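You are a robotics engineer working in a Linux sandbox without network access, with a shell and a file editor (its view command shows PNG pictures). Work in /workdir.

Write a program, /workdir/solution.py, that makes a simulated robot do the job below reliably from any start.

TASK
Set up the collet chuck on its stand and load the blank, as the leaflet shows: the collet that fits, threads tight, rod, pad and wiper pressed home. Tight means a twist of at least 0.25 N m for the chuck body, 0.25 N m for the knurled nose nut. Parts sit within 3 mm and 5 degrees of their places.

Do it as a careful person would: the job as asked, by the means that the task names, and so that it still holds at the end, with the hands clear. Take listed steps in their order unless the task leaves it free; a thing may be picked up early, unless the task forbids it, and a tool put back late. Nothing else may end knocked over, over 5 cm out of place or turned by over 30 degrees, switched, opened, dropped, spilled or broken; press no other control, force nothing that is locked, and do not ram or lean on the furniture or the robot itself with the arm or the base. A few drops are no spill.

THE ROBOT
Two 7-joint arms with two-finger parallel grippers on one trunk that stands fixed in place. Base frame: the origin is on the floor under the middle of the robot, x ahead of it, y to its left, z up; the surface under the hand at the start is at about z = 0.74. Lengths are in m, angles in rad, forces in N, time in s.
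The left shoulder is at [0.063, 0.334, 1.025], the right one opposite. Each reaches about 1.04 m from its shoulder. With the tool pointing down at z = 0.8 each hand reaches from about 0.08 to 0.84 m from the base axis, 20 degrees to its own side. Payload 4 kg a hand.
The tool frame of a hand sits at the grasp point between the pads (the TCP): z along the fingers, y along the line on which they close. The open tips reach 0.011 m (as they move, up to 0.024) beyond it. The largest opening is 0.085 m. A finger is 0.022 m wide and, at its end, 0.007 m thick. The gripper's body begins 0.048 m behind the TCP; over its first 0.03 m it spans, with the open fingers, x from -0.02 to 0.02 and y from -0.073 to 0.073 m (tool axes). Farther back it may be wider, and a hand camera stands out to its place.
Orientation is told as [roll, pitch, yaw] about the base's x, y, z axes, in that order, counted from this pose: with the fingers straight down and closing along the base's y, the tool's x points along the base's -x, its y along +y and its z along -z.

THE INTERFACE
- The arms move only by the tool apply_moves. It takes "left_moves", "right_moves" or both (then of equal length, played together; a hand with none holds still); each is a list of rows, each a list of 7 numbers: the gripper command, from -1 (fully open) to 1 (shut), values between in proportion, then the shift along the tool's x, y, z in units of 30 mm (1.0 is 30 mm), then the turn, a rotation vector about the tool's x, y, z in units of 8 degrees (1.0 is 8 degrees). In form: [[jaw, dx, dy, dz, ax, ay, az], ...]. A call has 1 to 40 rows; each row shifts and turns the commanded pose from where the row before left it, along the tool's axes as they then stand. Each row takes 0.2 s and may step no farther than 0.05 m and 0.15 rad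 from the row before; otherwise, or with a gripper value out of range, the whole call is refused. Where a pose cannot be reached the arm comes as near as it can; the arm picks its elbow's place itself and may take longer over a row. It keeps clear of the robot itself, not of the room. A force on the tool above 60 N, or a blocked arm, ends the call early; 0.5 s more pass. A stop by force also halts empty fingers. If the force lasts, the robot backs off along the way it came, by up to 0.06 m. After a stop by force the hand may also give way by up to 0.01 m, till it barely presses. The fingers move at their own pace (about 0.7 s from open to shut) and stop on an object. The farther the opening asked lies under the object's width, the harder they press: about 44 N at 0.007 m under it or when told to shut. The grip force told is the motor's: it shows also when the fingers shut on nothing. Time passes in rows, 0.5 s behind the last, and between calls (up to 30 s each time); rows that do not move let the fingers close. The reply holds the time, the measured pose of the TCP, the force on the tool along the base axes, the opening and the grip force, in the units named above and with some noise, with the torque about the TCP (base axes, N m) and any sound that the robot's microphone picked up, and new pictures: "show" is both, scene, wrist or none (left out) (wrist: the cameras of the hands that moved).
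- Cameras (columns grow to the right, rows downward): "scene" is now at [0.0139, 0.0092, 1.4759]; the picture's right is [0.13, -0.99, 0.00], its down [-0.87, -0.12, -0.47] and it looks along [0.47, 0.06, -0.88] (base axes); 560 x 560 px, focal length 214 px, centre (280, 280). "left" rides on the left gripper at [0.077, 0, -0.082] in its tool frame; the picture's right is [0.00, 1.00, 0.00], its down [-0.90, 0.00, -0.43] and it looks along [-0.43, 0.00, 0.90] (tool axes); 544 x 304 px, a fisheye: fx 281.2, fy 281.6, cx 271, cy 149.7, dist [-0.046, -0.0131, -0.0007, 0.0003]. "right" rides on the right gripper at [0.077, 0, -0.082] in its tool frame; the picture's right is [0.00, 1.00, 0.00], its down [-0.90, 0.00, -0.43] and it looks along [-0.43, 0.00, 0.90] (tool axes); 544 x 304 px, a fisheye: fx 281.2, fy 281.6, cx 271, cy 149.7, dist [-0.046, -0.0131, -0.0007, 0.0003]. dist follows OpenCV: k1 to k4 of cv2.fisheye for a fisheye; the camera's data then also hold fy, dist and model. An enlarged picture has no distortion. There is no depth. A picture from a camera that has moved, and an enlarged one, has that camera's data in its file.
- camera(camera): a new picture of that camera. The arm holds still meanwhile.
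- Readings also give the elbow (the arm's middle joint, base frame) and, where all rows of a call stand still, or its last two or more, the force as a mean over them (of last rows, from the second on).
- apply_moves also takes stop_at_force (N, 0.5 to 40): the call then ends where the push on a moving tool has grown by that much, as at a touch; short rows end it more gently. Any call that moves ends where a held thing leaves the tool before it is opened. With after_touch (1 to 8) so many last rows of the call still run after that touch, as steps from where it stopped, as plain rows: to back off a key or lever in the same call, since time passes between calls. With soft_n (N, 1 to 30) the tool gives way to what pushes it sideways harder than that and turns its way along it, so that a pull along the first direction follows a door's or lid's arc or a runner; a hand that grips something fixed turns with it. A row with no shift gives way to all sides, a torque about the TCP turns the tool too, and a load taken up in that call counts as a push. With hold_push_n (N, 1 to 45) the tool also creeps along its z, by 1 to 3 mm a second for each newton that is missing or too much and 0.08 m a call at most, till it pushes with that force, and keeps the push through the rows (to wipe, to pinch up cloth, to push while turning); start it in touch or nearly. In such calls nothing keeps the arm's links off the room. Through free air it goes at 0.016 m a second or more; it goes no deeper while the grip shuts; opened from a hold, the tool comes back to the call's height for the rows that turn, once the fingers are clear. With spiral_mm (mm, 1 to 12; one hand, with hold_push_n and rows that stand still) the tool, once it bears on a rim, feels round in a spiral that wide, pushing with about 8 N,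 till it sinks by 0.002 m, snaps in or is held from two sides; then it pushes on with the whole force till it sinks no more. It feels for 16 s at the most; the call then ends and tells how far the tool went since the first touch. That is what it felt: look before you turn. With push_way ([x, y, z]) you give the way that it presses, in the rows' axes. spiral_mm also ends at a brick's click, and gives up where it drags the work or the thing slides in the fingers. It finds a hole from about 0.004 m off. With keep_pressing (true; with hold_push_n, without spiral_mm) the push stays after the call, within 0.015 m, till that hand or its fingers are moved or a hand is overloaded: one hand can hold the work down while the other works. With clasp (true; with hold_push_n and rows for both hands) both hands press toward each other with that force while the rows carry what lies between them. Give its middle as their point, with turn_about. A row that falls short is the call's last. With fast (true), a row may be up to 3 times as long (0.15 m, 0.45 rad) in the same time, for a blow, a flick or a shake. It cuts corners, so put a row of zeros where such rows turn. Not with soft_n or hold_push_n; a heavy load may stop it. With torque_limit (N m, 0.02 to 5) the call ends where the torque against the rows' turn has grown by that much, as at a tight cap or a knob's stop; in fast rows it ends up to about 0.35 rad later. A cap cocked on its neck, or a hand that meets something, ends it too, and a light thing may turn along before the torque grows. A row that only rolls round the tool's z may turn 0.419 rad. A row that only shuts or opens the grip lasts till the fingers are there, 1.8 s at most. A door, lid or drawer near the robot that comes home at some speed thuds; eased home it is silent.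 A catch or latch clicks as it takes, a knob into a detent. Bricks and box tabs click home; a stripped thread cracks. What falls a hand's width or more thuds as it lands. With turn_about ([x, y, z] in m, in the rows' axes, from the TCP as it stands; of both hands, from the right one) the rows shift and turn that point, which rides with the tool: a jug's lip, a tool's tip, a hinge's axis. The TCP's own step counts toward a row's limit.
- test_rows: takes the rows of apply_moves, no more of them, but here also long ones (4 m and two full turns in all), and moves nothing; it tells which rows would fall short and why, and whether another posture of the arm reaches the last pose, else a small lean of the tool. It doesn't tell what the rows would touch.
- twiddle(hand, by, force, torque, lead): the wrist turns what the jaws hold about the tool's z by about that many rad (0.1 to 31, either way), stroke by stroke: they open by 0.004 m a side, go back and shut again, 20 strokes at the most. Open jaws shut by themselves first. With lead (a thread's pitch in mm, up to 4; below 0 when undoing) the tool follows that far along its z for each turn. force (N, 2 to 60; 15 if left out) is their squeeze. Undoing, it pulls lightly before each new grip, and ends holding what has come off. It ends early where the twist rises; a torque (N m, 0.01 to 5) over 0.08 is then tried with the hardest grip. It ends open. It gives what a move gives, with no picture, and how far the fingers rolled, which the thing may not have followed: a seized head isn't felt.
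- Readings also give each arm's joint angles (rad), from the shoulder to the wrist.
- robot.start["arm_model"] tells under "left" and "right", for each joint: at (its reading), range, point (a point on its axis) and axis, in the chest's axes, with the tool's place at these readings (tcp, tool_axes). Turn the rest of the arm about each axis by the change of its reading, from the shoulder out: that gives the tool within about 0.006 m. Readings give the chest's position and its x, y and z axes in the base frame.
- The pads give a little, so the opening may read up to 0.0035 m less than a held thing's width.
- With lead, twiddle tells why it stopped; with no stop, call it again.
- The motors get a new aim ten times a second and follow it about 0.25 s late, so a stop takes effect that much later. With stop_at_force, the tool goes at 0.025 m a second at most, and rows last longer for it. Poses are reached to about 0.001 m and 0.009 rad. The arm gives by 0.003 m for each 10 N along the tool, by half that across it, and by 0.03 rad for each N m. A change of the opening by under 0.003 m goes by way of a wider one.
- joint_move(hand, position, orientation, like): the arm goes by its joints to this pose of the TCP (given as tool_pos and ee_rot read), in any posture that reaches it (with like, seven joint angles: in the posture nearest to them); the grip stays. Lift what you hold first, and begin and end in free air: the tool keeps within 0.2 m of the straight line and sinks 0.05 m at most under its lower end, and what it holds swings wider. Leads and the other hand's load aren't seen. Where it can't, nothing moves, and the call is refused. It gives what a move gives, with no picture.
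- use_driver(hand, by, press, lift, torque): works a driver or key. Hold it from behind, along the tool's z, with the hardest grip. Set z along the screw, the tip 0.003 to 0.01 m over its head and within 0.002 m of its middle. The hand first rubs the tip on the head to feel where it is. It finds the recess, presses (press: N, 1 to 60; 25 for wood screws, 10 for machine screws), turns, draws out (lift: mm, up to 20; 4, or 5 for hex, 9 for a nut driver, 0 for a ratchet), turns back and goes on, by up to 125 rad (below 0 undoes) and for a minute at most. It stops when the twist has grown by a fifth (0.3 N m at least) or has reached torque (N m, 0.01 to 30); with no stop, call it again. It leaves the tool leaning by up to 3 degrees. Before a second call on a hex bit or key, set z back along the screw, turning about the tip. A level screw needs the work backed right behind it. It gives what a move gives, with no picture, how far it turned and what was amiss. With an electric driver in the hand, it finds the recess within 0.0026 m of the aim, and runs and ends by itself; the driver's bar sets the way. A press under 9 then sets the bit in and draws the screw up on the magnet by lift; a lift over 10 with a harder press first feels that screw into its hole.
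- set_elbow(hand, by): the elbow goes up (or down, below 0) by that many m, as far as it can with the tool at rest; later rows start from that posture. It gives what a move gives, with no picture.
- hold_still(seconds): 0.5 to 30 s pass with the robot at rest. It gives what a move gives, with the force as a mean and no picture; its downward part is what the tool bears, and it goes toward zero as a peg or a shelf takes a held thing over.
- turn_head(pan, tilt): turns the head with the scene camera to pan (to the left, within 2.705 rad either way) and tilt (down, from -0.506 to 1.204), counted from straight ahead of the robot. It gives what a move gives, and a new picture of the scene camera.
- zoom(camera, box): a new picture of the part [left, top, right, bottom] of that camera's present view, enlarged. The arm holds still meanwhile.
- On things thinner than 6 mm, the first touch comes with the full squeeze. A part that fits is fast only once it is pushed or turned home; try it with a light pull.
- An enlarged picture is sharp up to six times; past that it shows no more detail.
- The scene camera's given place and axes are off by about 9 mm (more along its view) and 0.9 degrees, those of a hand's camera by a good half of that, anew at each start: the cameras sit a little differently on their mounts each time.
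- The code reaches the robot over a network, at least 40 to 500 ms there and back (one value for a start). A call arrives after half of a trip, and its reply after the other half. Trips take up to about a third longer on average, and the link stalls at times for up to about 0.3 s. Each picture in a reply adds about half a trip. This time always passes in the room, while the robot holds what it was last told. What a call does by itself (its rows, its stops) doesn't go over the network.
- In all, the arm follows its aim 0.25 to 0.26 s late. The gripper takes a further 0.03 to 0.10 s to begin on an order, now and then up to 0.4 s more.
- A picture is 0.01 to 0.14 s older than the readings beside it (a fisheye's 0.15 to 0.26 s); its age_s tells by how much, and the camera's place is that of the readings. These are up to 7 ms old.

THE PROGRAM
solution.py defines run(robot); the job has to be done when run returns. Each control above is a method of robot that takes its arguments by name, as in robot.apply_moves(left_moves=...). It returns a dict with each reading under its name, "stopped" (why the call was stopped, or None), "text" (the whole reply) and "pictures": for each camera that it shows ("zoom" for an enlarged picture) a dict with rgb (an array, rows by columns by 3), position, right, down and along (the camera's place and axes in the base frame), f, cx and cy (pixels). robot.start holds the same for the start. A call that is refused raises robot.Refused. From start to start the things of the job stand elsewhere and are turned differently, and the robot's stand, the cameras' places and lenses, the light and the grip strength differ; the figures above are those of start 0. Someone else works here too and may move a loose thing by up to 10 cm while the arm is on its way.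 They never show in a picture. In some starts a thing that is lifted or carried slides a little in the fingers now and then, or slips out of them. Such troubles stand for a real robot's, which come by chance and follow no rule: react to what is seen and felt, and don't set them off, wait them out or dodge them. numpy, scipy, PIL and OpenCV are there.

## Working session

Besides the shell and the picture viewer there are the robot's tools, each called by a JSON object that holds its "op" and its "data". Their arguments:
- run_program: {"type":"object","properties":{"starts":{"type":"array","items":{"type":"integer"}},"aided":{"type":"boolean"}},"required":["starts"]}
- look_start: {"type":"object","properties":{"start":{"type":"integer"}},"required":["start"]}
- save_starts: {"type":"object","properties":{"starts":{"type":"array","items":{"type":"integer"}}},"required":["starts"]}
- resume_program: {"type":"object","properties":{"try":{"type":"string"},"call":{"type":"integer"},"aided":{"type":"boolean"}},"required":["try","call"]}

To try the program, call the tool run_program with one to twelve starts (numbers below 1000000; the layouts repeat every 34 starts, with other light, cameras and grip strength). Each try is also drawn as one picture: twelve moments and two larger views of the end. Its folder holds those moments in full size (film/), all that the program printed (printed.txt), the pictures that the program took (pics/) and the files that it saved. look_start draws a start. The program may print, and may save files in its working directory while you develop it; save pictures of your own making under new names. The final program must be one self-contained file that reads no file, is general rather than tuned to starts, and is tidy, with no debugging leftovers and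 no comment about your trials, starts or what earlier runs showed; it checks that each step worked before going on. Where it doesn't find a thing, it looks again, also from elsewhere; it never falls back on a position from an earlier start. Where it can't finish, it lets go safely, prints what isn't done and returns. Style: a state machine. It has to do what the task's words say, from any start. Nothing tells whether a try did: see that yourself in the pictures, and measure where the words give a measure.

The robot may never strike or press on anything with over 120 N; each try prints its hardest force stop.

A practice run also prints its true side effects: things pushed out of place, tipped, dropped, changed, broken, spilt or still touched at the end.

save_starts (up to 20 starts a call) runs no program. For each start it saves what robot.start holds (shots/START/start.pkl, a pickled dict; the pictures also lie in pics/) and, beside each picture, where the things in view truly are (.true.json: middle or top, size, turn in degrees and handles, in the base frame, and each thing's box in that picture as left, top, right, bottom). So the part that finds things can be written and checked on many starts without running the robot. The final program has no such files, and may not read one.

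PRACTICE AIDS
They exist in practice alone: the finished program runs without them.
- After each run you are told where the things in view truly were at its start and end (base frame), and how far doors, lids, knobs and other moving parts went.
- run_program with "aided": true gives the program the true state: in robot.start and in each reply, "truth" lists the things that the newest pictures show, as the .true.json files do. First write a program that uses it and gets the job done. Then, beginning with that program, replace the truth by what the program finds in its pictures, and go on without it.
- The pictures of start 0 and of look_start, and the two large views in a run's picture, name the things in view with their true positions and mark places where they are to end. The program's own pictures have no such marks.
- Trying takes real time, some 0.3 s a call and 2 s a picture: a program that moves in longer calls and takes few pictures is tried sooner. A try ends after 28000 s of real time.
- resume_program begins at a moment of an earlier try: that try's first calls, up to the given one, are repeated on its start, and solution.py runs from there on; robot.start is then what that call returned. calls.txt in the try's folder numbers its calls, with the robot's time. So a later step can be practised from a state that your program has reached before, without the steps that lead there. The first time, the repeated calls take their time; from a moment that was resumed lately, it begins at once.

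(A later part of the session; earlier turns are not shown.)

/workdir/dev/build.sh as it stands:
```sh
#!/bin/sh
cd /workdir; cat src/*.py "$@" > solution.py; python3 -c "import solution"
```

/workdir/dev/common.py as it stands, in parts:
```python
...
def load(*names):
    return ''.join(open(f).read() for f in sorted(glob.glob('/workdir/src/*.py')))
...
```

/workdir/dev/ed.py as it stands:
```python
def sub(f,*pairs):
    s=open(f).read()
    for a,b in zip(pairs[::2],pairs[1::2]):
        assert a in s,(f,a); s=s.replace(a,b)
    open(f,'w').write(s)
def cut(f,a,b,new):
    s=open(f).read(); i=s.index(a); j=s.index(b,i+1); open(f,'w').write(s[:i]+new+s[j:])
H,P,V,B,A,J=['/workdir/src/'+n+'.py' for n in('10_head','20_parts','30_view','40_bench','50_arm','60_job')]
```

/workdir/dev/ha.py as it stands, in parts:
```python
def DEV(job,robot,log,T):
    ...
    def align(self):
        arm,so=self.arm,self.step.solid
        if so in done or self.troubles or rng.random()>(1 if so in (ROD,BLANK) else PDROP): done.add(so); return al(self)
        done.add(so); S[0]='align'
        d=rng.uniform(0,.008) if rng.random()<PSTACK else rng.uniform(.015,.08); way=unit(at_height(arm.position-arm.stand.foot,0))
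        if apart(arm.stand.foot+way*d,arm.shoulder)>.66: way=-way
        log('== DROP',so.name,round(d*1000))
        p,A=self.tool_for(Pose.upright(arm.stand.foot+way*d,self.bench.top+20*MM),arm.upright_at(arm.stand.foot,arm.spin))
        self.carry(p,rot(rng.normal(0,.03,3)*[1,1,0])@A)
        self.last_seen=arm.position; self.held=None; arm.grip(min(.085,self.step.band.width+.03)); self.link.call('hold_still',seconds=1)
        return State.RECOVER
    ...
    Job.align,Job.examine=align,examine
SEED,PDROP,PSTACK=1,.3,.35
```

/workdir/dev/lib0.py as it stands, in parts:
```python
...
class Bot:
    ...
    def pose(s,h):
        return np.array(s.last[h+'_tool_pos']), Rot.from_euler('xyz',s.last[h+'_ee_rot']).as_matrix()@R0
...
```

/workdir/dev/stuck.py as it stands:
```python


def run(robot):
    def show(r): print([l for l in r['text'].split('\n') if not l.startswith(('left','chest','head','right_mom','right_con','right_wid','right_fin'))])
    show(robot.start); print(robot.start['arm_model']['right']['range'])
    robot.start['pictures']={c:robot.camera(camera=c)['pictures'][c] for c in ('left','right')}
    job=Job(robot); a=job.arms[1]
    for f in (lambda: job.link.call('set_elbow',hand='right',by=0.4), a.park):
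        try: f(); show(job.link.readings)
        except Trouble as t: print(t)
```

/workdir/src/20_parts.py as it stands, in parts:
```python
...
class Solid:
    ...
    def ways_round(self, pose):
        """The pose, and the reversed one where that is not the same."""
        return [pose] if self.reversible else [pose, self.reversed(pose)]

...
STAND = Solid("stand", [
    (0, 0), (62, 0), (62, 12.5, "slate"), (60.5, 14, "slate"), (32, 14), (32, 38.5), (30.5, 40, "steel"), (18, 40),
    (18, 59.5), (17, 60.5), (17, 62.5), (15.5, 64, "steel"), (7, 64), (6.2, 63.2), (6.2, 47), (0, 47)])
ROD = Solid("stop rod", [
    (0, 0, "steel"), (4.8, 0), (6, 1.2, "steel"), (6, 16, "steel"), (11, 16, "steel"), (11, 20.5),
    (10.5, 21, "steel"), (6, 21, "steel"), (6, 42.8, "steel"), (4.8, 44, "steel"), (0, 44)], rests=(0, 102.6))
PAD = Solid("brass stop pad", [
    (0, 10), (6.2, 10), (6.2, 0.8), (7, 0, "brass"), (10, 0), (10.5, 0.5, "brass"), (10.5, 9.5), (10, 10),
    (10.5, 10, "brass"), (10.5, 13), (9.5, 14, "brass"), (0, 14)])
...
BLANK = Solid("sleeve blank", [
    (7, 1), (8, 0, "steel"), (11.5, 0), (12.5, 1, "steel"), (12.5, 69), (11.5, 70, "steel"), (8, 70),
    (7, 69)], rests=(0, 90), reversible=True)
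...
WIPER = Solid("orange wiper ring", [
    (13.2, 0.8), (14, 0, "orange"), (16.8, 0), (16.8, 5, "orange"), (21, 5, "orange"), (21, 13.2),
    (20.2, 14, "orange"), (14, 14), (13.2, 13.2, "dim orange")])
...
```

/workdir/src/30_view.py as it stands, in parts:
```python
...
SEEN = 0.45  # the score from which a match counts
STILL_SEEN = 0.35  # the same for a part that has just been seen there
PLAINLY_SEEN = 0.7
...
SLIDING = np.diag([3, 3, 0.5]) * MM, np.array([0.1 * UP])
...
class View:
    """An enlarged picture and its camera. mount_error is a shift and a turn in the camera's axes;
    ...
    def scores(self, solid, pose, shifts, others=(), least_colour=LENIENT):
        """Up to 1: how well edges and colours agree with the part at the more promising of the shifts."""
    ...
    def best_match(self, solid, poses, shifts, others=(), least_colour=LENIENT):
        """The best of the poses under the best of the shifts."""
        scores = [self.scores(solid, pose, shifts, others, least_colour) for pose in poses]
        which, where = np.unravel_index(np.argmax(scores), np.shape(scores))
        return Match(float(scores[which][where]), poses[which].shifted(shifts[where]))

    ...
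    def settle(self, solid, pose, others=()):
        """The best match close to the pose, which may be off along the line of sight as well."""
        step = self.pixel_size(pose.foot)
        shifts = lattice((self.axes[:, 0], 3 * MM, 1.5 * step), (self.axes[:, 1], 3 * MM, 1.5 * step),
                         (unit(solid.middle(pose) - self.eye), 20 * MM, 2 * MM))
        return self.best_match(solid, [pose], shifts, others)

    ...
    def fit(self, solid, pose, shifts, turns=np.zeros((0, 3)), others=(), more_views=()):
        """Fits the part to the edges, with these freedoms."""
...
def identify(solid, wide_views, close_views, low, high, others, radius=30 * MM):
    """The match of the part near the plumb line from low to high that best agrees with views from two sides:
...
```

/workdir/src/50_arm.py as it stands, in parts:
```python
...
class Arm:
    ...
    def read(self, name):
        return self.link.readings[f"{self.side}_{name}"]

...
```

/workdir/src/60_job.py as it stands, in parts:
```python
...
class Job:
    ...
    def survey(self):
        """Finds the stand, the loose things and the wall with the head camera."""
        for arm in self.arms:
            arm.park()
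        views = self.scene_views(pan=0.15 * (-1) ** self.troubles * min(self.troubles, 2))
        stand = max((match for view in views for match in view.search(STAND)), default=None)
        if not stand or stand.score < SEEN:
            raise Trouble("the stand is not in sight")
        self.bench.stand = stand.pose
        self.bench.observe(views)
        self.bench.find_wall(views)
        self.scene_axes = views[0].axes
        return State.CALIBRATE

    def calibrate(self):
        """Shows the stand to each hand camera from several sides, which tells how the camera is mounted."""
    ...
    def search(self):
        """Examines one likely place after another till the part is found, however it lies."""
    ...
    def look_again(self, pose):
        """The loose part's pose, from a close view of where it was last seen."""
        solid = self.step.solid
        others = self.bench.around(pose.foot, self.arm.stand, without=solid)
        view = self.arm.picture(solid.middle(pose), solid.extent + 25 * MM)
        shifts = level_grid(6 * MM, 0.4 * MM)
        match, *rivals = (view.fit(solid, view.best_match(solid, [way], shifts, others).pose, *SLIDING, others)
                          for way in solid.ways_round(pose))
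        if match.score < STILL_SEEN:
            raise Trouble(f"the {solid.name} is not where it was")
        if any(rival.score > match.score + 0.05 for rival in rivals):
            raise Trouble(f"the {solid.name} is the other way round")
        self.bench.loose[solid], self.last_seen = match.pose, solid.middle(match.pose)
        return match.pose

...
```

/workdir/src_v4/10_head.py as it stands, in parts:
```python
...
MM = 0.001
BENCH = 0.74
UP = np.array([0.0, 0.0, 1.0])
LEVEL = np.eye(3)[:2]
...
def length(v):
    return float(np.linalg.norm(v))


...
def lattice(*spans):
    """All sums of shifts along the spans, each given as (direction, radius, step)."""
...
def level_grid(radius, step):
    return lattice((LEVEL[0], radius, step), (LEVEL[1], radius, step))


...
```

{"op": "resume_program", "data": {"try": "024_start26", "call": 67, "aided": true}}

```text
start 26: the program ran to its end; ended at 388 s after 146 calls; force stops 0; side effects: none; picture: runs/026_start26/film.png
truly, at the start (base frame, m): blue spacer ring middle [0.612, 0.39, 0.745], turned 19.0 degrees; red band collet middle [0.677, -0.118, 0.761], turned -78.0 degrees; slim sleeve blank middle [0.722, -0.277, 0.775], turned 8.0 degrees; bronze thrust ring middle [0.513, 0.348, 0.744], turned 117.0 degrees; stop rod middle [0.575, 0.095, 0.762], turned 101.0 degrees; brass stop pad middle [0.612, 0.253, 0.747], turned 150.0 degrees; chuck body middle [0.821, 0.282, 0.771], turned -179.0 degrees; knurled nose nut middle [0.68, 0.095, 0.758], turned 114.0 degrees; orange wiper ring middle [0.572, -0.352, 0.747], turned 64.0 degrees; green band collet middle [0.61, -0.16, 0.761], turned -90.0 degrees; stop rod holder middle [0.61, 0.18, 0.749], turned -90.0 degrees
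truly, at the end (base frame, m): blue spacer ring middle [0.612, 0.39, 0.745], turned 19.0 degrees; red band collet middle [0.677, -0.118, 0.761], turned -78.0 degrees; slim sleeve blank middle [0.722, -0.277, 0.775], turned 8.0 degrees; bronze thrust ring middle [0.513, 0.348, 0.744], turned 117.0 degrees; stop rod middle [0.645, 0.01, 0.81], turned 97.0 degrees; brass stop pad middle [0.645, 0.01, 0.829], turned 133.0 degrees; chuck body middle [0.821, 0.282, 0.771], turned -179.0 degrees; knurled nose nut middle [0.68, 0.095, 0.758], turned 114.0 degrees; orange wiper ring middle [0.572, -0.352, 0.747], turned 64.0 degrees
SURVEY: the stand is not in sight
SURVEY: the stand is not in sight
PICK: the brass stop pad is not where it was
ALIGN: stopped in row 10 (left hand): the held thing left the tool; the commanded pose is now the measured one
The chuck is set up and the blank is loaded.
```

{"op": "resume_program", "data": {"try": "024_start26", "call": 198, "aided": true}}

```text
start 26: the program ran to its end; ended at 569 s after 95 calls; force stops 1, the hardest at 79 N; side effects: none; picture: runs/027_start26/film.png
truly, at the start (base frame, m): blue spacer ring middle [0.612, 0.39, 0.745], turned 19.0 degrees; red band collet middle [0.677, -0.118, 0.761], turned -78.0 degrees; slim sleeve blank middle [0.722, -0.277, 0.775], turned 8.0 degrees; bronze thrust ring middle [0.513, 0.348, 0.744], turned 117.0 degrees; stop rod middle [0.575, 0.095, 0.762], turned 101.0 degrees; brass stop pad middle [0.612, 0.253, 0.747], turned 150.0 degrees; chuck body middle [0.821, 0.282, 0.771], turned -179.0 degrees; knurled nose nut middle [0.68, 0.095, 0.758], turned 114.0 degrees; orange wiper ring middle [0.572, -0.352, 0.747], turned 64.0 degrees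; green band collet middle [0.61, -0.16, 0.761], turned -90.0 degrees; stop rod holder middle [0.61, 0.18, 0.749], turned -90.0 degrees
truly, at the end (base frame, m): blue spacer ring middle [0.612, 0.39, 0.745], turned 19.0 degrees; red band collet middle [0.677, -0.118, 0.761], turned -78.0 degrees; slim sleeve blank middle [0.722, -0.277, 0.775], turned 8.0 degrees; bronze thrust ring middle [0.513, 0.348, 0.744], turned 117.0 degrees; stop rod middle [0.645, 0.01, 0.81], turned 97.0 degrees; brass stop pad middle [0.645, 0.01, 0.829], turned 112.0 degrees; chuck body middle [0.821, 0.282, 0.771], turned -179.0 degrees; knurled nose nut middle [0.68, 0.095, 0.758], turned 114.0 degrees; orange wiper ring middle [0.572, -0.352, 0.747], turned 64.0 degrees
SURVEY: the stand is not in sight
SURVEY: the stand is not in sight
The chuck is set up and the blank is loaded.
```

```bash
cd /workdir; for r in 026 027; do echo "--- $r"; grep -E "^== (DROP|SET_DOWN|NEXT_STEP|PICK|PRESS|SEARCH)|examine|TROUBLE|joint0|reach|CRASH" runs/${r}_start26/log.txt | sed -e 's/cpu [0-9]*//' | cut -c1-190; done
```

```text
--- 026
  #1 130.3 l joint0 p [329.3 580.  300.3] spin 5.3 lean 0.002 F [-0.4  0.  -1. ] w 85.3 J [-0.8  0.2  0.   1.7 -0.   1.3  2.2]
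  #2 135.5 r joint0 p [ 329.8 -580.   300.6] spin 5.3 lean 0.004 F [ 1.  -0.3  0.2] w 85.2 J [-0.7  0.2  0.1  1.7 -0.   1.3 -2.1]
!! TROUBLE the stand is not in sight 
  #12 142.8 l joint0 p [329.7 579.8 300.3] spin 5.3 lean 0.002 F [-0.6 -0.5 -0.8] w 85.3 J [-0.7  0.2  0.   1.7 -0.   1.3  2.2]
  #13 143.7 r joint0 p [ 329.7 -580.2  300.3] spin 5.3 lean 0.004 F [ 0.4  0.7 -0.1] w 85.2 J [-0.7  0.2  0.1  1.7 -0.   1.3 -2.1]
!! TROUBLE the stand is not in sight 
  #23 151.3 l joint0 p [329.7 579.8 300.3] spin 5.3 lean 0.002 F [ 0.3 -0.1  0.9] w 85.3 J [-0.7  0.2  0.   1.7 -0.   1.3  2.2]
  #24 152.3 r joint0 p [ 329.7 -580.2  300.3] spin 5.3 lean 0.004 F [-0.4 -1.1  0.6] w 85.2 J [-0.7  0.2  0.1  1.7 -0.   1.3 -2.1]
== NEXT_STEP  (call 50) 
== SEARCH stop rod (call 50) 
    @56 examine [645.9  10.2] 0.76 [646.3  10.   70.4] tilt 0.9 | T [645.  10.  70.] tilt 0 yaw 97.0 
== PRESS stop rod (call 58) 
== NEXT_STEP stop rod (call 64) 
== PICK brass stop pad (call 66) 
!! TROUBLE the brass stop pad is not where it was | T [598. 250.  11.] tilt 90 yaw 100.0
== SEARCH brass stop pad (call 70) 
    @76 examine [608.1 251.2] 0.81 [598.7 249.9  10.5] tilt 90.0 | T [598. 250.  11.] tilt 90 yaw 100.0 
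== PICK brass stop pad (call 76) 
== SET_DOWN brass stop pad (call 90) 
== PICK brass stop pad (call 96) 
!! TROUBLE stopped in row 10 (left hand): the held thing left the tool; the commanded pose is now the measured one | T [429. 201.   7.] tilt 0 yaw 142.0
== SEARCH brass stop pad (call 107) 
    @115 examine [429.6 201.4] 0.82 [430.1 201.1   7.1] tilt 0.0 | T [429. 201.   7.] tilt 0 yaw 142.0 
== PICK brass stop pad (call 115) 
== NEXT_STEP brass stop pad (call 140) 
--- 027
  #1 417.2 l joint0 p [329.6 580.5 299.7] spin 5.3 lean 0.003 F [-1.2  0.  -0.4] w 36.6 stops so far: 1, the hardest at 79 N J [-0.8  0.2 -0.   1.7  0.   1.3  2.2]
  #2 422.4 r joint0 p [ 330.  -580.2  299.8] spin 5.3 lean 0.002 F [-0.4  0.2 -0.9] w 85.2 stops so far: 1, the hardest at 79 N J [-0.7  0.2  0.1  1.7 -0.   1.3 -2.1]
!! TROUBLE the stand is not in sight 
  #12 428.8 l joint0 p [330.  580.3 299.8] spin 5.3 lean 0.002 F [0.  0.  0.4] w 36.6 stops so far: 1, the hardest at 79 N J [-0.8  0.2 -0.   1.7  0.   1.3  2.2]
  #13 429.8 r joint0 p [ 329.9 -580.3  299.8] spin 5.3 lean 0.002 F [-0.1  0.3 -0.1] w 85.2 stops so far: 1, the hardest at 79 N J [-0.7  0.2  0.1  1.7 -0.   1.3 -2.1]
!! TROUBLE the stand is not in sight 
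  #23 436.1 l joint0 p [330.  580.3 299.8] spin 5.3 lean 0.002 F [0.2 0.3 0.4] w 36.6 stops so far: 1, the hardest at 79 N J [-0.8  0.2 -0.   1.7  0.   1.3  2.2]
  #24 437.1 r joint0 p [ 329.9 -580.3  299.8] spin 5.3 lean 0.002 F [ 0.6  0.5 -0.4] w 85.2 stops so far: 1, the hardest at 79 N J [-0.7  0.2  0.1  1.7 -0.   1.3 -2.1]
== NEXT_STEP  (call 50) 
== SEARCH stop rod (call 50) 
    @56 examine [646.   10.3] 0.75 [646.1   9.9  70.6] tilt 0.5 | T [645.  10.  70.] tilt 0 yaw 97.0 
== PRESS stop rod (call 58) 
== NEXT_STEP stop rod (call 64) 
== PICK brass stop pad (call 66) 
== NEXT_STEP brass stop pad (call 89) 
```

```bash
cd /workdir && ls runs/027_start26; head -12 runs/027_start26/calls.txt; grep -n -v -E "(zoom|apply_moves)$" runs/027_start26/calls.txt | head -20; grep -A12 "== LOCATE brass" runs/027_start26/log.txt | cut -c1-200; cat > dev/t12.py <<'EOF'
exec(open('/workdir/dev/common.py').read())
import json,os
from multiprocessing import Pool
cv2.setNumThreads(1)
def one(a):
    d,k=a
    fs=sorted(glob.glob(d+'/pics/*_zoom.png'),key=lambda f:int(f.split('/')[-1].split('_')[0]))[8*k:8*k+8]; ms=[]
    for f in fs:
        p=json.load(open(f[:-3]+'json')); p['rgb']=cv2.imread(f)[...,::-1].copy(); v=View(p)
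        ms+=[(m.score,m.pose.foot[:2],f,float(v.scores(STAND,m.pose,lattice(),(),1.0)[0])) for m in v.search(STAND)]
    ms.sort(key=lambda m:-m[0]); riv=next((m for m in ms if length(m[1]-ms[0][1])>.04),(0,0,0,0))
    return d[14:],k,round(ms[0][0],2),'edge',round(ms[0][3],2),ms[0][1],ms[0][2][-12:],'rival',round(riv[0],2),round(riv[3],2)
if __name__=='__main__':
    D=[(d,0) for d in sorted(glob.glob('/workdir/runs/02[124]_*'))]+[('/workdir/runs/026_start26',k) for k in range(3)]
    with Pool(2) as p:
        for o in p.map(one,D,1): print(*o)
EOF
OMP_NUM_THREADS=1 timeout 570 python3 dev/t12.py
```

```text
calls.txt
ev.pkl
film
film.png
log.txt
pics
printed.txt
solution.py
1 3.9 s joint_move
2 7.5 s joint_move
3 8.7 s turn_head
4 9.0 s zoom
5 9.3 s zoom
6 9.5 s zoom
7 9.8 s zoom
8 10.0 s zoom
9 10.3 s zoom
10 10.6 s zoom
11 10.8 s zoom
12 26.8 s apply_moves
1:1 3.9 s joint_move
2:2 7.5 s joint_move
3:3 8.7 s turn_head
199:199 408.2 s camera
200:200 408.4 s camera
201:201 408.7 s camera
204:204 417.2 s joint_move
205:205 422.4 s joint_move
206:206 423.6 s turn_head
215:215 428.8 s joint_move
216:216 429.8 s joint_move
217:217 431.1 s turn_head
226:226 436.1 s joint_move
227:227 437.1 s joint_move
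228:228 438.5 s turn_head
== LOCATE brass stop pad (call 64) cpu 36
  #65 530.1 l apply10 p [454.9 155.  158. ] spin 4.1 lean 0.004 F [ 0.3 -0.7  0.6] w 85.2 stops so far: 1, the hardest at 79 N
== PICK brass stop pad (call 66) cpu 38
  #67 534.1 l apply8 p [448.  151.4  76.5] spin 4.1 lean 0.002 F [0.3 0.2 0.6] w 37.0 stops so far: 1, the hardest at 79 N
    @68 fit s stop pad 0.84 [449.1 152.1   7.4] tilt 0.0 tool [-0.7 -1.2 76.1] | T [448. 152.   7.] tilt 0 yaw 116.0
    @68 fit s stop pad 0.51 [449.1 151.2   7.5] tilt 180.0 tool [ 0.3 -1.1 62. ] | T [448. 152.   7.] tilt 0 yaw 116.0
  #69 536.0 l apply4 p [449.5 153.2  37.4] spin 4.1 lean 0.002 F [ 0.5  0.3 -0.8] w 37.0 stops so far: 1, the hardest at 79 N
    @70 fit s stop pad 0.83 [448.9 151.9   7.5] tilt 0.0 tool [ 1.1  0.8 36.9] | T [448. 152.   7.] tilt 0 yaw 116.0
    @70 fit s stop pad 0.42 [448.9 151.8   7. ] tilt 180.0 tool [ 1.2  0.8 23.4] | T [448. 152.   7.] tilt 0 yaw 116.0
  #71 537.8 l apply3 p [448.9 151.6  26.4] spin 4.1 lean 0.007 F [ 0.3  0.2 -0.1] w 37.0 stops so far: 1, the hardest at 79 N
  #72 538.9 l apply2 p [449.  151.8  27.6] spin 4.1 lean 0.001 F [ 0.9  0.3 -0.9] w 37.0 stops so far: 1, the hardest at 79 N
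  #73 540.1 l apply1 p [449.  151.8  27.6] spin 4.1 lean 0.001 F [ 0.1  0.  -0.6] w 20.9 stops so far: 1, the hardest at 79 N
== INSPECT brass stop pad (call 73) cpu 39
021_start68 0 0.71 edge 0.76 [0.59 0.15] 007_zoom.png rival 0 0
021_start69 0 0.69 edge 0.75 [0.61 0.16] 007_zoom.png rival 0 0
021_start70 0 0.73 edge 0.78 [0.71 0.12] 011_zoom.png rival 0.15 0.33
021_start71 0 0.68 edge 0.75 [0.59 0.01] 007_zoom.png rival 0.16 0.31
021_start72 0 0.71 edge 0.77 [0.59 0.05] 007_zoom.png rival 0.21 0.34
021_start73 0 0.68 edge 0.74 [ 0.59 -0.1 ] 006_zoom.png rival 0 0
021_start74 0 0.66 edge 0.72 [ 0.64 -0.04] 006_zoom.png rival 0 0
021_start75 0 0.74 edge 0.79 [0.64 0.06] 011_zoom.png rival 0.17 0.36
021_start76 0 0.68 edge 0.73 [ 0.65 -0.04] 010_zoom.png rival 0.15 0.31
021_start77 0 0.7 edge 0.76 [0.61 0.01] 007_zoom.png rival 0.17 0.36
021_start78 0 0.71 edge 0.77 [ 0.58 -0.03] 006_zoom.png rival 0.17 0.36
021_start79 0 0.67 edge 0.73 [0.61 0.01] 007_zoom.png rival 0.16 0.29
022_start48 0 0.71 edge 0.76 [ 0.61 -0.09] 006_zoom.png rival 0.18 0.24
022_start49 0 0.69 edge 0.74 [0.57 0.12] 007_zoom.png rival 0.18 0.38
022_start50 0 0.55 edge 0.61 [0.61 0.1 ] 007_zoom.png rival 0.2 0.38
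022_start51 0 0.73 edge 0.78 [0.61 0.07] 011_zoom.png rival 0.19 0.39
022_start52 0 0.73 edge 0.78 [ 0.58 -0.1 ] 006_zoom.png rival 0.16 0.34
022_start53 0 0.56 edge 0.64 [0.57 0.  ] 007_zoom.png rival 0.19 0.39
022_start54 0 0.66 edge 0.73 [0.56 0.03] 007_zoom.png rival 0.17 0.33
022_start55 0 0.73 edge 0.78 [0.6  0.12] 007_zoom.png rival 0.18 0.38
024_start22 0 0.72 edge 0.77 [0.63 0.11] 007_zoom.png rival 0.17 0.36
024_start23 0 0.7 edge 0.76 [0.63 0.1 ] 007_zoom.png rival 0.17 0.35
024_start24 0 0.72 edge 0.77 [0.61 0.07] 007_zoom.png rival 0.19 0.4
024_start25 0 0.68 edge 0.73 [0.66 0.13] 007_zoom.png rival 0.18 0.39
024_start26 0 0.62 edge 0.69 [0.67 0.  ] 007_zoom.png rival 0.21 0.37
024_start27 0 0.68 edge 0.73 [0.61 0.02] 007_zoom.png rival 0.17 0.38
024_start28 0 0.69 edge 0.75 [ 0.66 -0.06] 006_zoom.png rival 0.16 0.31
024_start29 0 0.64 edge 0.69 [0.61 0.07] 011_zoom.png rival 0.23 0.37
024_start30 0 0.7 edge 0.76 [0.57 0.11] 007_zoom.png rival 0.17 0.38
024_start31 0 0.66 edge 0.71 [ 0.63 -0.03] 010_zoom.png rival 0.17 0.37
024_start32 0 0.7 edge 0.76 [ 0.59 -0.09] 006_zoom.png rival 0.16 0.34
024_start33 0 0.67 edge 0.72 [0.68 0.05] 011_zoom.png rival 0.17 0.36
026_start26 0 0.42 edge 0.47 [0.67 0.  ] 095_zoom.png rival 0.21 0.37
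026_start26 1 0.41 edge 0.46 [0.67 0.  ] 109_zoom.png rival 0.21 0.37
026_start26 2 0.47 edge 0.51 [0.66 0.01] 121_zoom.png rival 0.2 0.36
```

```bash
cd /workdir && python3 - <<'EOF'
exec(open('/workdir/dev/ed.py').read())
sub(V,'STILL_SEEN = 0.35  # the same for a part that has just been seen there','FAINTLY_SEEN = 0.35  # enough where another look backs it up')
sub(J,'STILL_SEEN','FAINTLY_SEEN','stand.score < SEEN','stand.score < FAINTLY_SEEN')
EOF
cat > dev/t13.py <<'EOF'
exec(open('/workdir/dev/common.py').read())
import json,os
r='024_start26'
zs=[int(l.split()[0]) for l in open(f'/workdir/runs/{r}/calls.txt') if l.strip().endswith('zoom')]
F=dict(zip(zs,sorted(glob.glob(f'/workdir/runs/{r}/pics/*zoom*.png'),key=lambda f:int(os.path.basename(f).split('_')[0]))))
def V(n,me=np.zeros(6)):
    p=json.load(open(F[n][:-3]+'json')); p['rgb']=cv2.imread(F[n])[...,::-1].copy(); return View(p,me)
vs=[V(n) for n in (22,24,26,28)]
me,st=calibrate(vs,[v.fit(STAND,v.settle(STAND,max(v.search(STAND)).pose).pose,6*MM*np.eye(3),.01*LEVEL).pose for v in vs])
pl=np.array([.602,.251,BENCH])
m=identify(PAD,[V(70,me),V(73,me)],[V(71,me),V(74,me)],pl,pl+.03*UP,[]); print('lying',m.score,m.pose,'bore faces camera 74:',m.pose.axis@(V(74,me).eye-m.pose.foot)<0)
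for n in (76,78):
    v=V(n,me); print(n,[round(v.fit(PAD,v.best_match(PAD,[w],level_grid(6*MM,.4*MM)).pose,*SLIDING).score,2) for w in PAD.ways_round(m.pose)])
for n in (95,97,148,150,181,183):
    v=V(n,me); p=max(v.search(PAD,np.pi,.3)).pose
    print(n,'down/up',[round(v.fit(PAD,v.best_match(PAD,[w],level_grid(6*MM,.4*MM)).pose,*SLIDING).score,2) for w in PAD.ways_round(p)])
EOF
OMP_NUM_THREADS=1 python3 dev/t13.py; printf '\n\ndef run(robot):\n    print([l for l in robot.start["text"].split("\\n") if "stops" in l])\n' > dev/stuck.py; dev/build.sh dev/stuck.py
```

```text
lying 0.8026672954635672 Pose(foot=array([0.61, 0.25, 0.75]), axis=array([-0.98, -0.18, -0.  ])) bore faces camera 74: True
76 [0.88, 0.3]
78 [0.8, 0.28]
95 down/up [0.74, 0.54]
97 down/up [0.71, 0.49]
148 down/up [0.77, 0.57]
150 down/up [0.69, 0.5]
181 down/up [0.76, 0.59]
183 down/up [0.73, 0.54]
```

{"op": "resume_program", "data": {"try": "024_start26", "call": 198, "aided": true}}

```text
start 26: the program ran to its end; ended at 408 s after 0 calls; force stops 0; side effects: none; picture: runs/028_start26/film.png
truly, at the start (base frame, m): blue spacer ring middle [0.612, 0.39, 0.745], turned 19.0 degrees; red band collet middle [0.677, -0.118, 0.761], turned -78.0 degrees; slim sleeve blank middle [0.722, -0.277, 0.775], turned 8.0 degrees; bronze thrust ring middle [0.513, 0.348, 0.744], turned 117.0 degrees; stop rod middle [0.575, 0.095, 0.762], turned 101.0 degrees; brass stop pad middle [0.612, 0.253, 0.747], turned 150.0 degrees; chuck body middle [0.821, 0.282, 0.771], turned -179.0 degrees; knurled nose nut middle [0.68, 0.095, 0.758], turned 114.0 degrees; orange wiper ring middle [0.572, -0.352, 0.747], turned 64.0 degrees; green band collet middle [0.61, -0.16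, 0.761], turned -90.0 degrees; stop rod holder middle [0.61, 0.18, 0.749], turned -90.0 degrees
truly, at the end (base frame, m): blue spacer ring middle [0.612, 0.39, 0.745], turned 19.0 degrees; red band collet middle [0.677, -0.118, 0.761], turned -78.0 degrees; slim sleeve blank middle [0.722, -0.277, 0.775], turned 8.0 degrees; bronze thrust ring middle [0.513, 0.348, 0.744], turned 117.0 degrees; stop rod middle [0.645, 0.01, 0.81], turned 97.0 degrees; brass stop pad middle [0.448, 0.152, 0.747], turned 116.0 degrees; chuck body middle [0.821, 0.282, 0.771], turned -179.0 degrees; knurled nose nut middle [0.68, 0.095, 0.758], turned 114.0 degrees; orange wiper ring middle [0.572, -0.352, 0.747], turned 64.0 degrees; stop rod holder middle [0.61, 0.18, 0.749], turned -90.0 degrees; green band collet middle [0.61, -0.16, 0.761], turned -90.0 degrees; chuck leaflet middle [0.847, 0.006, 0.873], turned -90.0 degrees
['stops so far: 1, the hardest at 79 N']
```

```bash
cd /workdir && python3 - <<'EOF'
exec(open('/workdir/dev/ed.py').read())
sub('/workdir/dev/ha.py','(ROD,BLANK)','(PAD,WIPER)','SEED,PDROP,PSTACK=1,.3,.35','SEED,PDROP,PSTACK=2,.3,.15')
EOF
dev/build.sh dev/logger.py dev/ha.py
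```

```text
(no output)
```

{"op": "run_program", "data": {"starts": [56,57,59,60,62,63,65,66], "aided": true}}

```text
start 56: the program ran to its end; ended at 683 s after 230 calls; force stops 0; side effects: none; picture: runs/029_start56/film.png
truly, at the start (base frame, m): blue spacer ring middle [0.474, 0.176, 0.745], turned -109.0 degrees; red band collet middle [0.69, 0.19, 0.761], turned -3.0 degrees; slim sleeve blank middle [0.671, -0.051, 0.775], turned 72.0 degrees; bronze thrust ring middle [0.611, 0.201, 0.744], turned -162.0 degrees; stop rod middle [0.525, 0.416, 0.762], turned 167.0 degrees; brass stop pad middle [0.726, 0.134, 0.747], turned -74.0 degrees; chuck body middle [0.604, 0.548, 0.771], turned 100.0 degrees; knurled nose nut middle [0.678, -0.154, 0.758], turned -70.0 degrees; orange wiper ring middle [0.752, -0.008, 0.747], turned 62.0 degrees; stop rod holder middle [0.61, 0.28, 0.749], turned -90.0 degrees; green band collet middle [0.61, -0.06, 0.761], turned -90.0 degrees
truly, at the end (base frame, m): blue spacer ring middle [0.474, 0.176, 0.745], turned -109.0 degrees; red band collet middle [0.69, 0.19, 0.761], turned -3.0 degrees; slim sleeve blank middle [0.671, -0.051, 0.775], turned 72.0 degrees; bronze thrust ring middle [0.604, 0.213, 0.744], turned -174.0 degrees; stop rod middle [0.601, 0.205, 0.752], turned 175.0 degrees; brass stop pad middle [0.726, 0.134, 0.747], turned -74.0 degrees; chuck body middle [0.604, 0.548, 0.771], turned 100.0 degrees; knurled nose nut middle [0.678, -0.154, 0.758], turned -70.0 degrees; orange wiper ring middle [0.752, -0.008, 0.747], turned 62.0 degrees
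SEARCH: the stop rod is not to be found
Not done: stop rod, brass stop pad, blue spacer ring, chuck body, red band collet, sleeve blank, bronze thrust ring, knurled nose nut, orange wiper ring.

start 57: the program ran to its end; ended at 1767 s after 668 calls; force stops 0; side effects: none; picture: runs/029_start57/film.png
truly, at the start (base frame, m): blue spacer ring middle [0.707, 0.212, 0.745], turned -87.0 degrees; red band collet middle [0.69, -0.183, 0.761], turned 2.0 degrees; slim sleeve blank middle [0.561, -0.145, 0.775], turned -147.0 degrees; bronze thrust ring middle [0.676, 0.328, 0.744], turned 173.0 degrees; stop rod middle [0.773, 0.459, 0.762], turned -157.0 degrees; brass stop pad middle [0.533, 0.114, 0.747], turned -50.0 degrees; chuck body middle [0.516, 0.455, 0.771], turned 66.0 degrees; knurled nose nut middle [0.616, 0.021, 0.758], turned 102.0 degrees; orange wiper ring middle [0.466, -0.002, 0.747], turned -7.0 degrees; stop rod holder middle [0.61, 0.28, 0.749], turned -90.0 degrees
truly, at the end (base frame, m): blue spacer ring middle [0.646, 0.11, 0.785], turned -97.0 degrees; red band collet middle [0.645, 0.11, 0.848], turned 52.0 degrees; slim sleeve blank middle [0.622, 0.05, 0.788], turned -170.0 degrees; bronze thrust ring middle [0.676, 0.328, 0.744], turned 173.0 degrees; stop rod middle [0.645, 0.11, 0.81], turned -32.0 degrees; brass stop pad middle [0.645, 0.11, 0.829], turned 131.0 degrees; chuck body middle [0.645, 0.11, 0.821], turned 21.0 degrees; knurled nose nut middle [0.615, 0.021, 0.758], turned 102.0 degrees; orange wiper ring middle [0.466, -0.002, 0.747], turned -7.0 degrees
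ALIGN: stopped in row 13 (left hand): the held thing left the tool; the commanded pose is now the measured one
ALIGN: stopped in row 10 (left hand): the held thing left the tool; the commanded pose is now the measured one
SET_DOWN: stopped in row 13 (right hand): the held thing left the tool; the commanded pose is now the measured one
PICK: the red band collet is not where it was
SEARCH: the sleeve blank is not to be found
Not done: sleeve blank, bronze thrust ring, knurled nose nut, orange wiper ring.

start 59: the program ran to its end; ended at 1605 s after 713 calls; force stops 0; side effects: none; picture: runs/029_start59/film.png
truly, at the start (base frame, m): blue spacer ring middle [0.564, 0.599, 0.745], turned -40.0 degrees; red band collet middle [0.635, 0.013, 0.761], turned -96.0 degrees; slim sleeve blank middle [0.748, 0.122, 0.775], turned -100.0 degrees; bronze thrust ring middle [0.514, 0.379, 0.744], turned -112.0 degrees; stop rod middle [0.576, 0.138, 0.762], turned 116.0 degrees; brass stop pad middle [0.567, 0.2, 0.747], turned -9.0 degrees; chuck body middle [0.669, 0.453, 0.771], turned 16.0 degrees; knurled nose nut middle [0.692, -0.281, 0.758], turned -176.0 degrees; orange wiper ring middle [0.718, -0.191, 0.747], turned 61.0 degrees; stop rod holder middle [0.61, 0.28, 0.749], turned -90.0 degrees; green band collet middle [0.61, -0.06, 0.761], turned -90.0 degrees
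truly, at the end (base frame, m): blue spacer ring middle [0.644, 0.11, 0.785], turned 93.0 degrees; red band collet middle [0.645, 0.11, 0.848], turned -74.0 degrees; slim sleeve blank middle [0.645, 0.11, 0.871], turned -103.0 degrees; bronze thrust ring middle [0.645, 0.11, 0.868], turned -138.0 degrees; stop rod middle [0.645, 0.11, 0.81], turned 175.0 degrees; brass stop pad middle [0.645, 0.11, 0.829], turned -84.0 degrees; chuck body middle [0.645, 0.11, 0.821], turned -25.0 degrees; knurled nose nut middle [0.645, 0.11, 0.861], turned -138.0 degrees; orange wiper ring middle [0.645, 0.11, 0.881], turned -103.0 degrees
The chuck is set up and the blank is loaded.

start 60: the program ran to its end; ended at 647 s after 337 calls; force stops 0; side effects: ck nut on the floor; picture: runs/029_start60/film.png
truly, at the start (base frame, m): blue spacer ring middle [0.612, 0.39, 0.745], turned 19.0 degrees; red band collet middle [0.677, -0.119, 0.761], turned -78.0 degrees; slim sleeve blank middle [0.722, -0.277, 0.775], turned 8.0 degrees; bronze thrust ring middle [0.513, 0.348, 0.744], turned 117.0 degrees; stop rod middle [0.575, 0.095, 0.762], turned 101.0 degrees; brass stop pad middle [0.612, 0.253, 0.747], turned 150.0 degrees; chuck body middle [0.822, 0.282, 0.771], turned -179.0 degrees; knurled nose nut middle [0.68, 0.095, 0.758], turned 114.0 degrees; orange wiper ring middle [0.572, -0.352, 0.747], turned 64.0 degrees; green band collet middle [0.61, -0.16, 0.761], turned -90.0 degrees; stop rod holder middle [0.61, 0.18, 0.749], turned -90.0 degrees; chuck leaflet middle [0.847, 0.005, 0.873], turned -90.0 degrees
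truly, at the end (base frame, m): blue spacer ring middle [0.645, 0.01, 0.785], turned -16.0 degrees; red band collet middle [0.644, 0.01, 0.848], turned -66.0 degrees; slim sleeve blank middle [0.644, 0.01, 0.871], turned 34.0 degrees; bronze thrust ring middle [0.645, 0.01, 0.868], turned 88.0 degrees; stop rod middle [0.645, 0.01, 0.81], turned 97.0 degrees; brass stop pad middle [0.645, 0.01, 0.829], turned 109.0 degrees; chuck body middle [0.645, 0.01, 0.821], turned 148.0 degrees; knurled nose nut middle [-0.933, 0.118, 0.029], turned 126.0 degrees; orange wiper ring middle [0.572, -0.352, 0.747], turned 64.0 degrees
SEARCH: FLOOR
Not done: knurled nose nut, orange wiper ring.

start 62: the program ran to its end; ended at 1346 s after 520 calls; force stops 0; side effects: none; picture: runs/029_start62/film.png
truly, at the start (base frame, m): blue spacer ring middle [0.442, 0.189, 0.745], turned 85.0 degrees; red band collet middle [0.554, -0.04, 0.761], turned 22.0 degrees; slim sleeve blank middle [0.674, -0.265, 0.775], turned -121.0 degrees; bronze thrust ring middle [0.774, 0.252, 0.744], turned 116.0 degrees; stop rod middle [0.642, 0.036, 0.762], turned -178.0 degrees; brass stop pad middle [0.527, 0.127, 0.747], turned -25.0 degrees; chuck body middle [0.717, 0.071, 0.771], turned 30.0 degrees; knurled nose nut middle [0.807, -0.332, 0.758], turned -3.0 degrees; orange wiper ring middle [0.545, -0.175, 0.747], turned 87.0 degrees; stop rod holder middle [0.61, 0.13, 0.749], turned -90.0 degrees; green band collet middle [0.61, -0.21, 0.761], turned -90.0 degrees
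truly, at the end (base frame, m): blue spacer ring middle [0.645, -0.04, 0.785], turned 55.0 degrees; red band collet middle [0.645, -0.041, 0.848], turned 17.0 degrees; slim sleeve blank middle [0.645, -0.04, 0.871], turned 133.0 degrees; bronze thrust ring middle [0.645, -0.04, 0.868], turned 64.0 degrees; stop rod middle [0.645, -0.04, 0.81], turned 176.0 degrees; brass stop pad middle [0.645, -0.04, 0.829], turned -54.0 degrees; chuck body middle [0.645, -0.04, 0.821], turned -10.0 degrees; knurled nose nut middle [0.645, -0.04, 0.861], turned 19.0 degrees; orange wiper ring middle [0.645, -0.04, 0.881], turned 88.0 degrees
The chuck is set up and the blank is loaded.

start 63: the program ran to its end; ended at 1713 s after 664 calls; force stops 0; side effects: none; picture: runs/029_start63/film.png
truly, at the start (base frame, m): blue spacer ring middle [0.479, 0.182, 0.745], turned -32.0 degrees; red band collet middle [0.556, -0.013, 0.761], turned 5.0 degrees; slim sleeve blank middle [0.546, -0.338, 0.775], turned -47.0 degrees; bronze thrust ring middle [0.674, 0.104, 0.744], turned 49.0 degrees; stop rod middle [0.577, 0.406, 0.762], turned 42.0 degrees; brass stop pad middle [0.721, 0.232, 0.747], turned 5.0 degrees; chuck body middle [0.518, 0.326, 0.771], turned -179.0 degrees; knurled nose nut middle [0.641, -0.023, 0.758], turned -29.0 degrees; orange wiper ring middle [0.725, -0.188, 0.747], turned -90.0 degrees; green band collet middle [0.56, -0.11, 0.761], turned -90.0 degrees; stop rod holder middle [0.56, 0.23, 0.749], turned -90.0 degrees
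truly, at the end (base frame, m): blue spacer ring middle [0.595, 0.061, 0.785], turned -38.0 degrees; red band collet middle [0.596, 0.06, 0.848], turned 16.0 degrees; slim sleeve blank middle [0.596, 0.06, 0.871], turned -9.0 degrees; bronze thrust ring middle [0.596, 0.06, 0.868], turned 46.0 degrees; stop rod middle [0.595, 0.06, 0.81], turned -131.0 degrees; brass stop pad middle [0.595, 0.06, 0.829], turned 113.0 degrees; chuck body middle [0.595, 0.06, 0.821], turned -38.0 degrees; knurled nose nut middle [0.595, 0.06, 0.861], turned -45.0 degrees; orange wiper ring middle [0.595, 0.06, 0.881], turned -125.0 degrees
PICK: the chuck body is not where it was
The chuck is set up and the blank is loaded.

start 65: the program ran to its end; ended at 2015 s after 721 calls; force stops 0; side effects: none; picture: runs/029_start65/film.png
truly, at the start (base frame, m): blue spacer ring middle [0.427, 0.193, 0.745], turned 172.0 degrees; red band collet middle [0.585, -0.097, 0.761], turned -3.0 degrees; slim sleeve blank middle [0.541, -0.418, 0.775], turned -63.0 degrees; bronze thrust ring middle [0.732, 0.281, 0.744], turned 41.0 degrees; stop rod middle [0.664, 0.029, 0.762], turned -142.0 degrees; brass stop pad middle [0.52, 0.074, 0.747], turned 46.0 degrees; chuck body middle [0.509, -0.024, 0.771], turned 117.0 degrees; knurled nose nut middle [0.583, -0.294, 0.758], turned 11.0 degrees; orange wiper ring middle [0.811, -0.363, 0.747], turned -4.0 degrees; green band collet middle [0.61, -0.21, 0.761], turned -90.0 degrees; stop rod holder middle [0.61, 0.13, 0.749], turned -90.0 degrees
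truly, at the end (base frame, m): blue spacer ring middle [0.645, -0.04, 0.785], turned 140.0 degrees; red band collet middle [0.645, -0.04, 0.848], turned -88.0 degrees; slim sleeve blank middle [0.645, -0.04, 0.871], turned 69.0 degrees; bronze thrust ring middle [0.645, -0.04, 0.868], turned -5.0 degrees; stop rod middle [0.645, -0.04, 0.81], turned 171.0 degrees; brass stop pad middle [0.645, -0.04, 0.829], turned 15.0 degrees; chuck body middle [0.645, -0.04, 0.821], turned 99.0 degrees; knurled nose nut middle [0.645, -0.04, 0.861], turned 16.0 degrees; orange wiper ring middle [0.55, 1.024, 0.761], turned -94.0 degrees
ALIGN: stopped in row 9 (right hand): the held thing left the tool; the commanded pose is now the measured one
SEARCH: the orange wiper ring is not to be found
Not done: orange wiper ring.

start 66: the program ran to its end; ended at 1511 s after 607 calls; force stops 0; side effects: none; picture: runs/029_start66/film.png
truly, at the start (base frame, m): blue spacer ring middle [0.802, 0.275, 0.745], turned 1.0 degrees; red band collet middle [0.769, -0.466, 0.761], turned 176.0 degrees; slim sleeve blank middle [0.696, -0.366, 0.775], turned 30.0 degrees; bronze thrust ring middle [0.674, 0.143, 0.744], turned 136.0 degrees; stop rod middle [0.65, -0.149, 0.762], turned -93.0 degrees; brass stop pad middle [0.558, 0.242, 0.747], turned -45.0 degrees; chuck body middle [0.642, 0.012, 0.771], turned -113.0 degrees; knurled nose nut middle [0.64, -0.222, 0.758], turned -18.0 degrees; orange wiper ring middle [0.641, -0.473, 0.747], turned -83.0 degrees; green band collet middle [0.56, -0.26, 0.761], turned -90.0 degrees; stop rod holder middle [0.56, 0.08, 0.749], turned -90.0 degrees
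truly, at the end (base frame, m): blue spacer ring middle [0.595, -0.089, 0.785], turned -28.0 degrees; red band collet middle [0.595, -0.089, 0.848], turned -148.0 degrees; slim sleeve blank middle [0.595, -0.09, 0.871], turned 58.0 degrees; bronze thrust ring middle [0.595, -0.089, 0.868], turned -43.0 degrees; stop rod middle [0.595, -0.09, 0.81], turned 174.0 degrees; brass stop pad middle [0.595, -0.09, 0.829], turned -90.0 degrees; chuck body middle [0.595, -0.09, 0.821], turned 142.0 degrees; knurled nose nut middle [0.595, -0.09, 0.861], turned -29.0 degrees; orange wiper ring middle [0.595, -0.09, 0.881], turned 20.0 degrees; tee-handle hex key middle [0.59, 0.815, 0.795], turned 0.0 degrees; key holder middle [0.59, 0.815, 0.762], turned -90.0 degrees
The chuck is set up and the blank is loaded.
```

```bash
cd /workdir && ls && cat dev/build.sh && wc -l src/*.py && ls runs | tail -30
```

```text
dev
mont.py
pics
runs
shots
solution.py
src
src_v1
src_v2
src_v3
src_v4
start0
#!/bin/sh
cd /workdir; cat src/*.py "$@" > solution.py; python3 -c "import solution"
   83 src/10_head.py
  218 src/20_parts.py
  305 src/30_view.py
  107 src/40_bench.py
  270 src/50_arm.py
  706 src/60_job.py
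 1689 total
022_start51
022_start52
022_start53
022_start54
022_start55
023_start51
024_start22
024_start23
024_start24
024_start25
024_start26
024_start27
024_start28
024_start29
024_start30
024_start31
024_start32
024_start33
025_start26
026_start26
027_start26
028_start26
029_start56
029_start57
029_start59
029_start60
029_start62
029_start63
029_start65
029_start66
```

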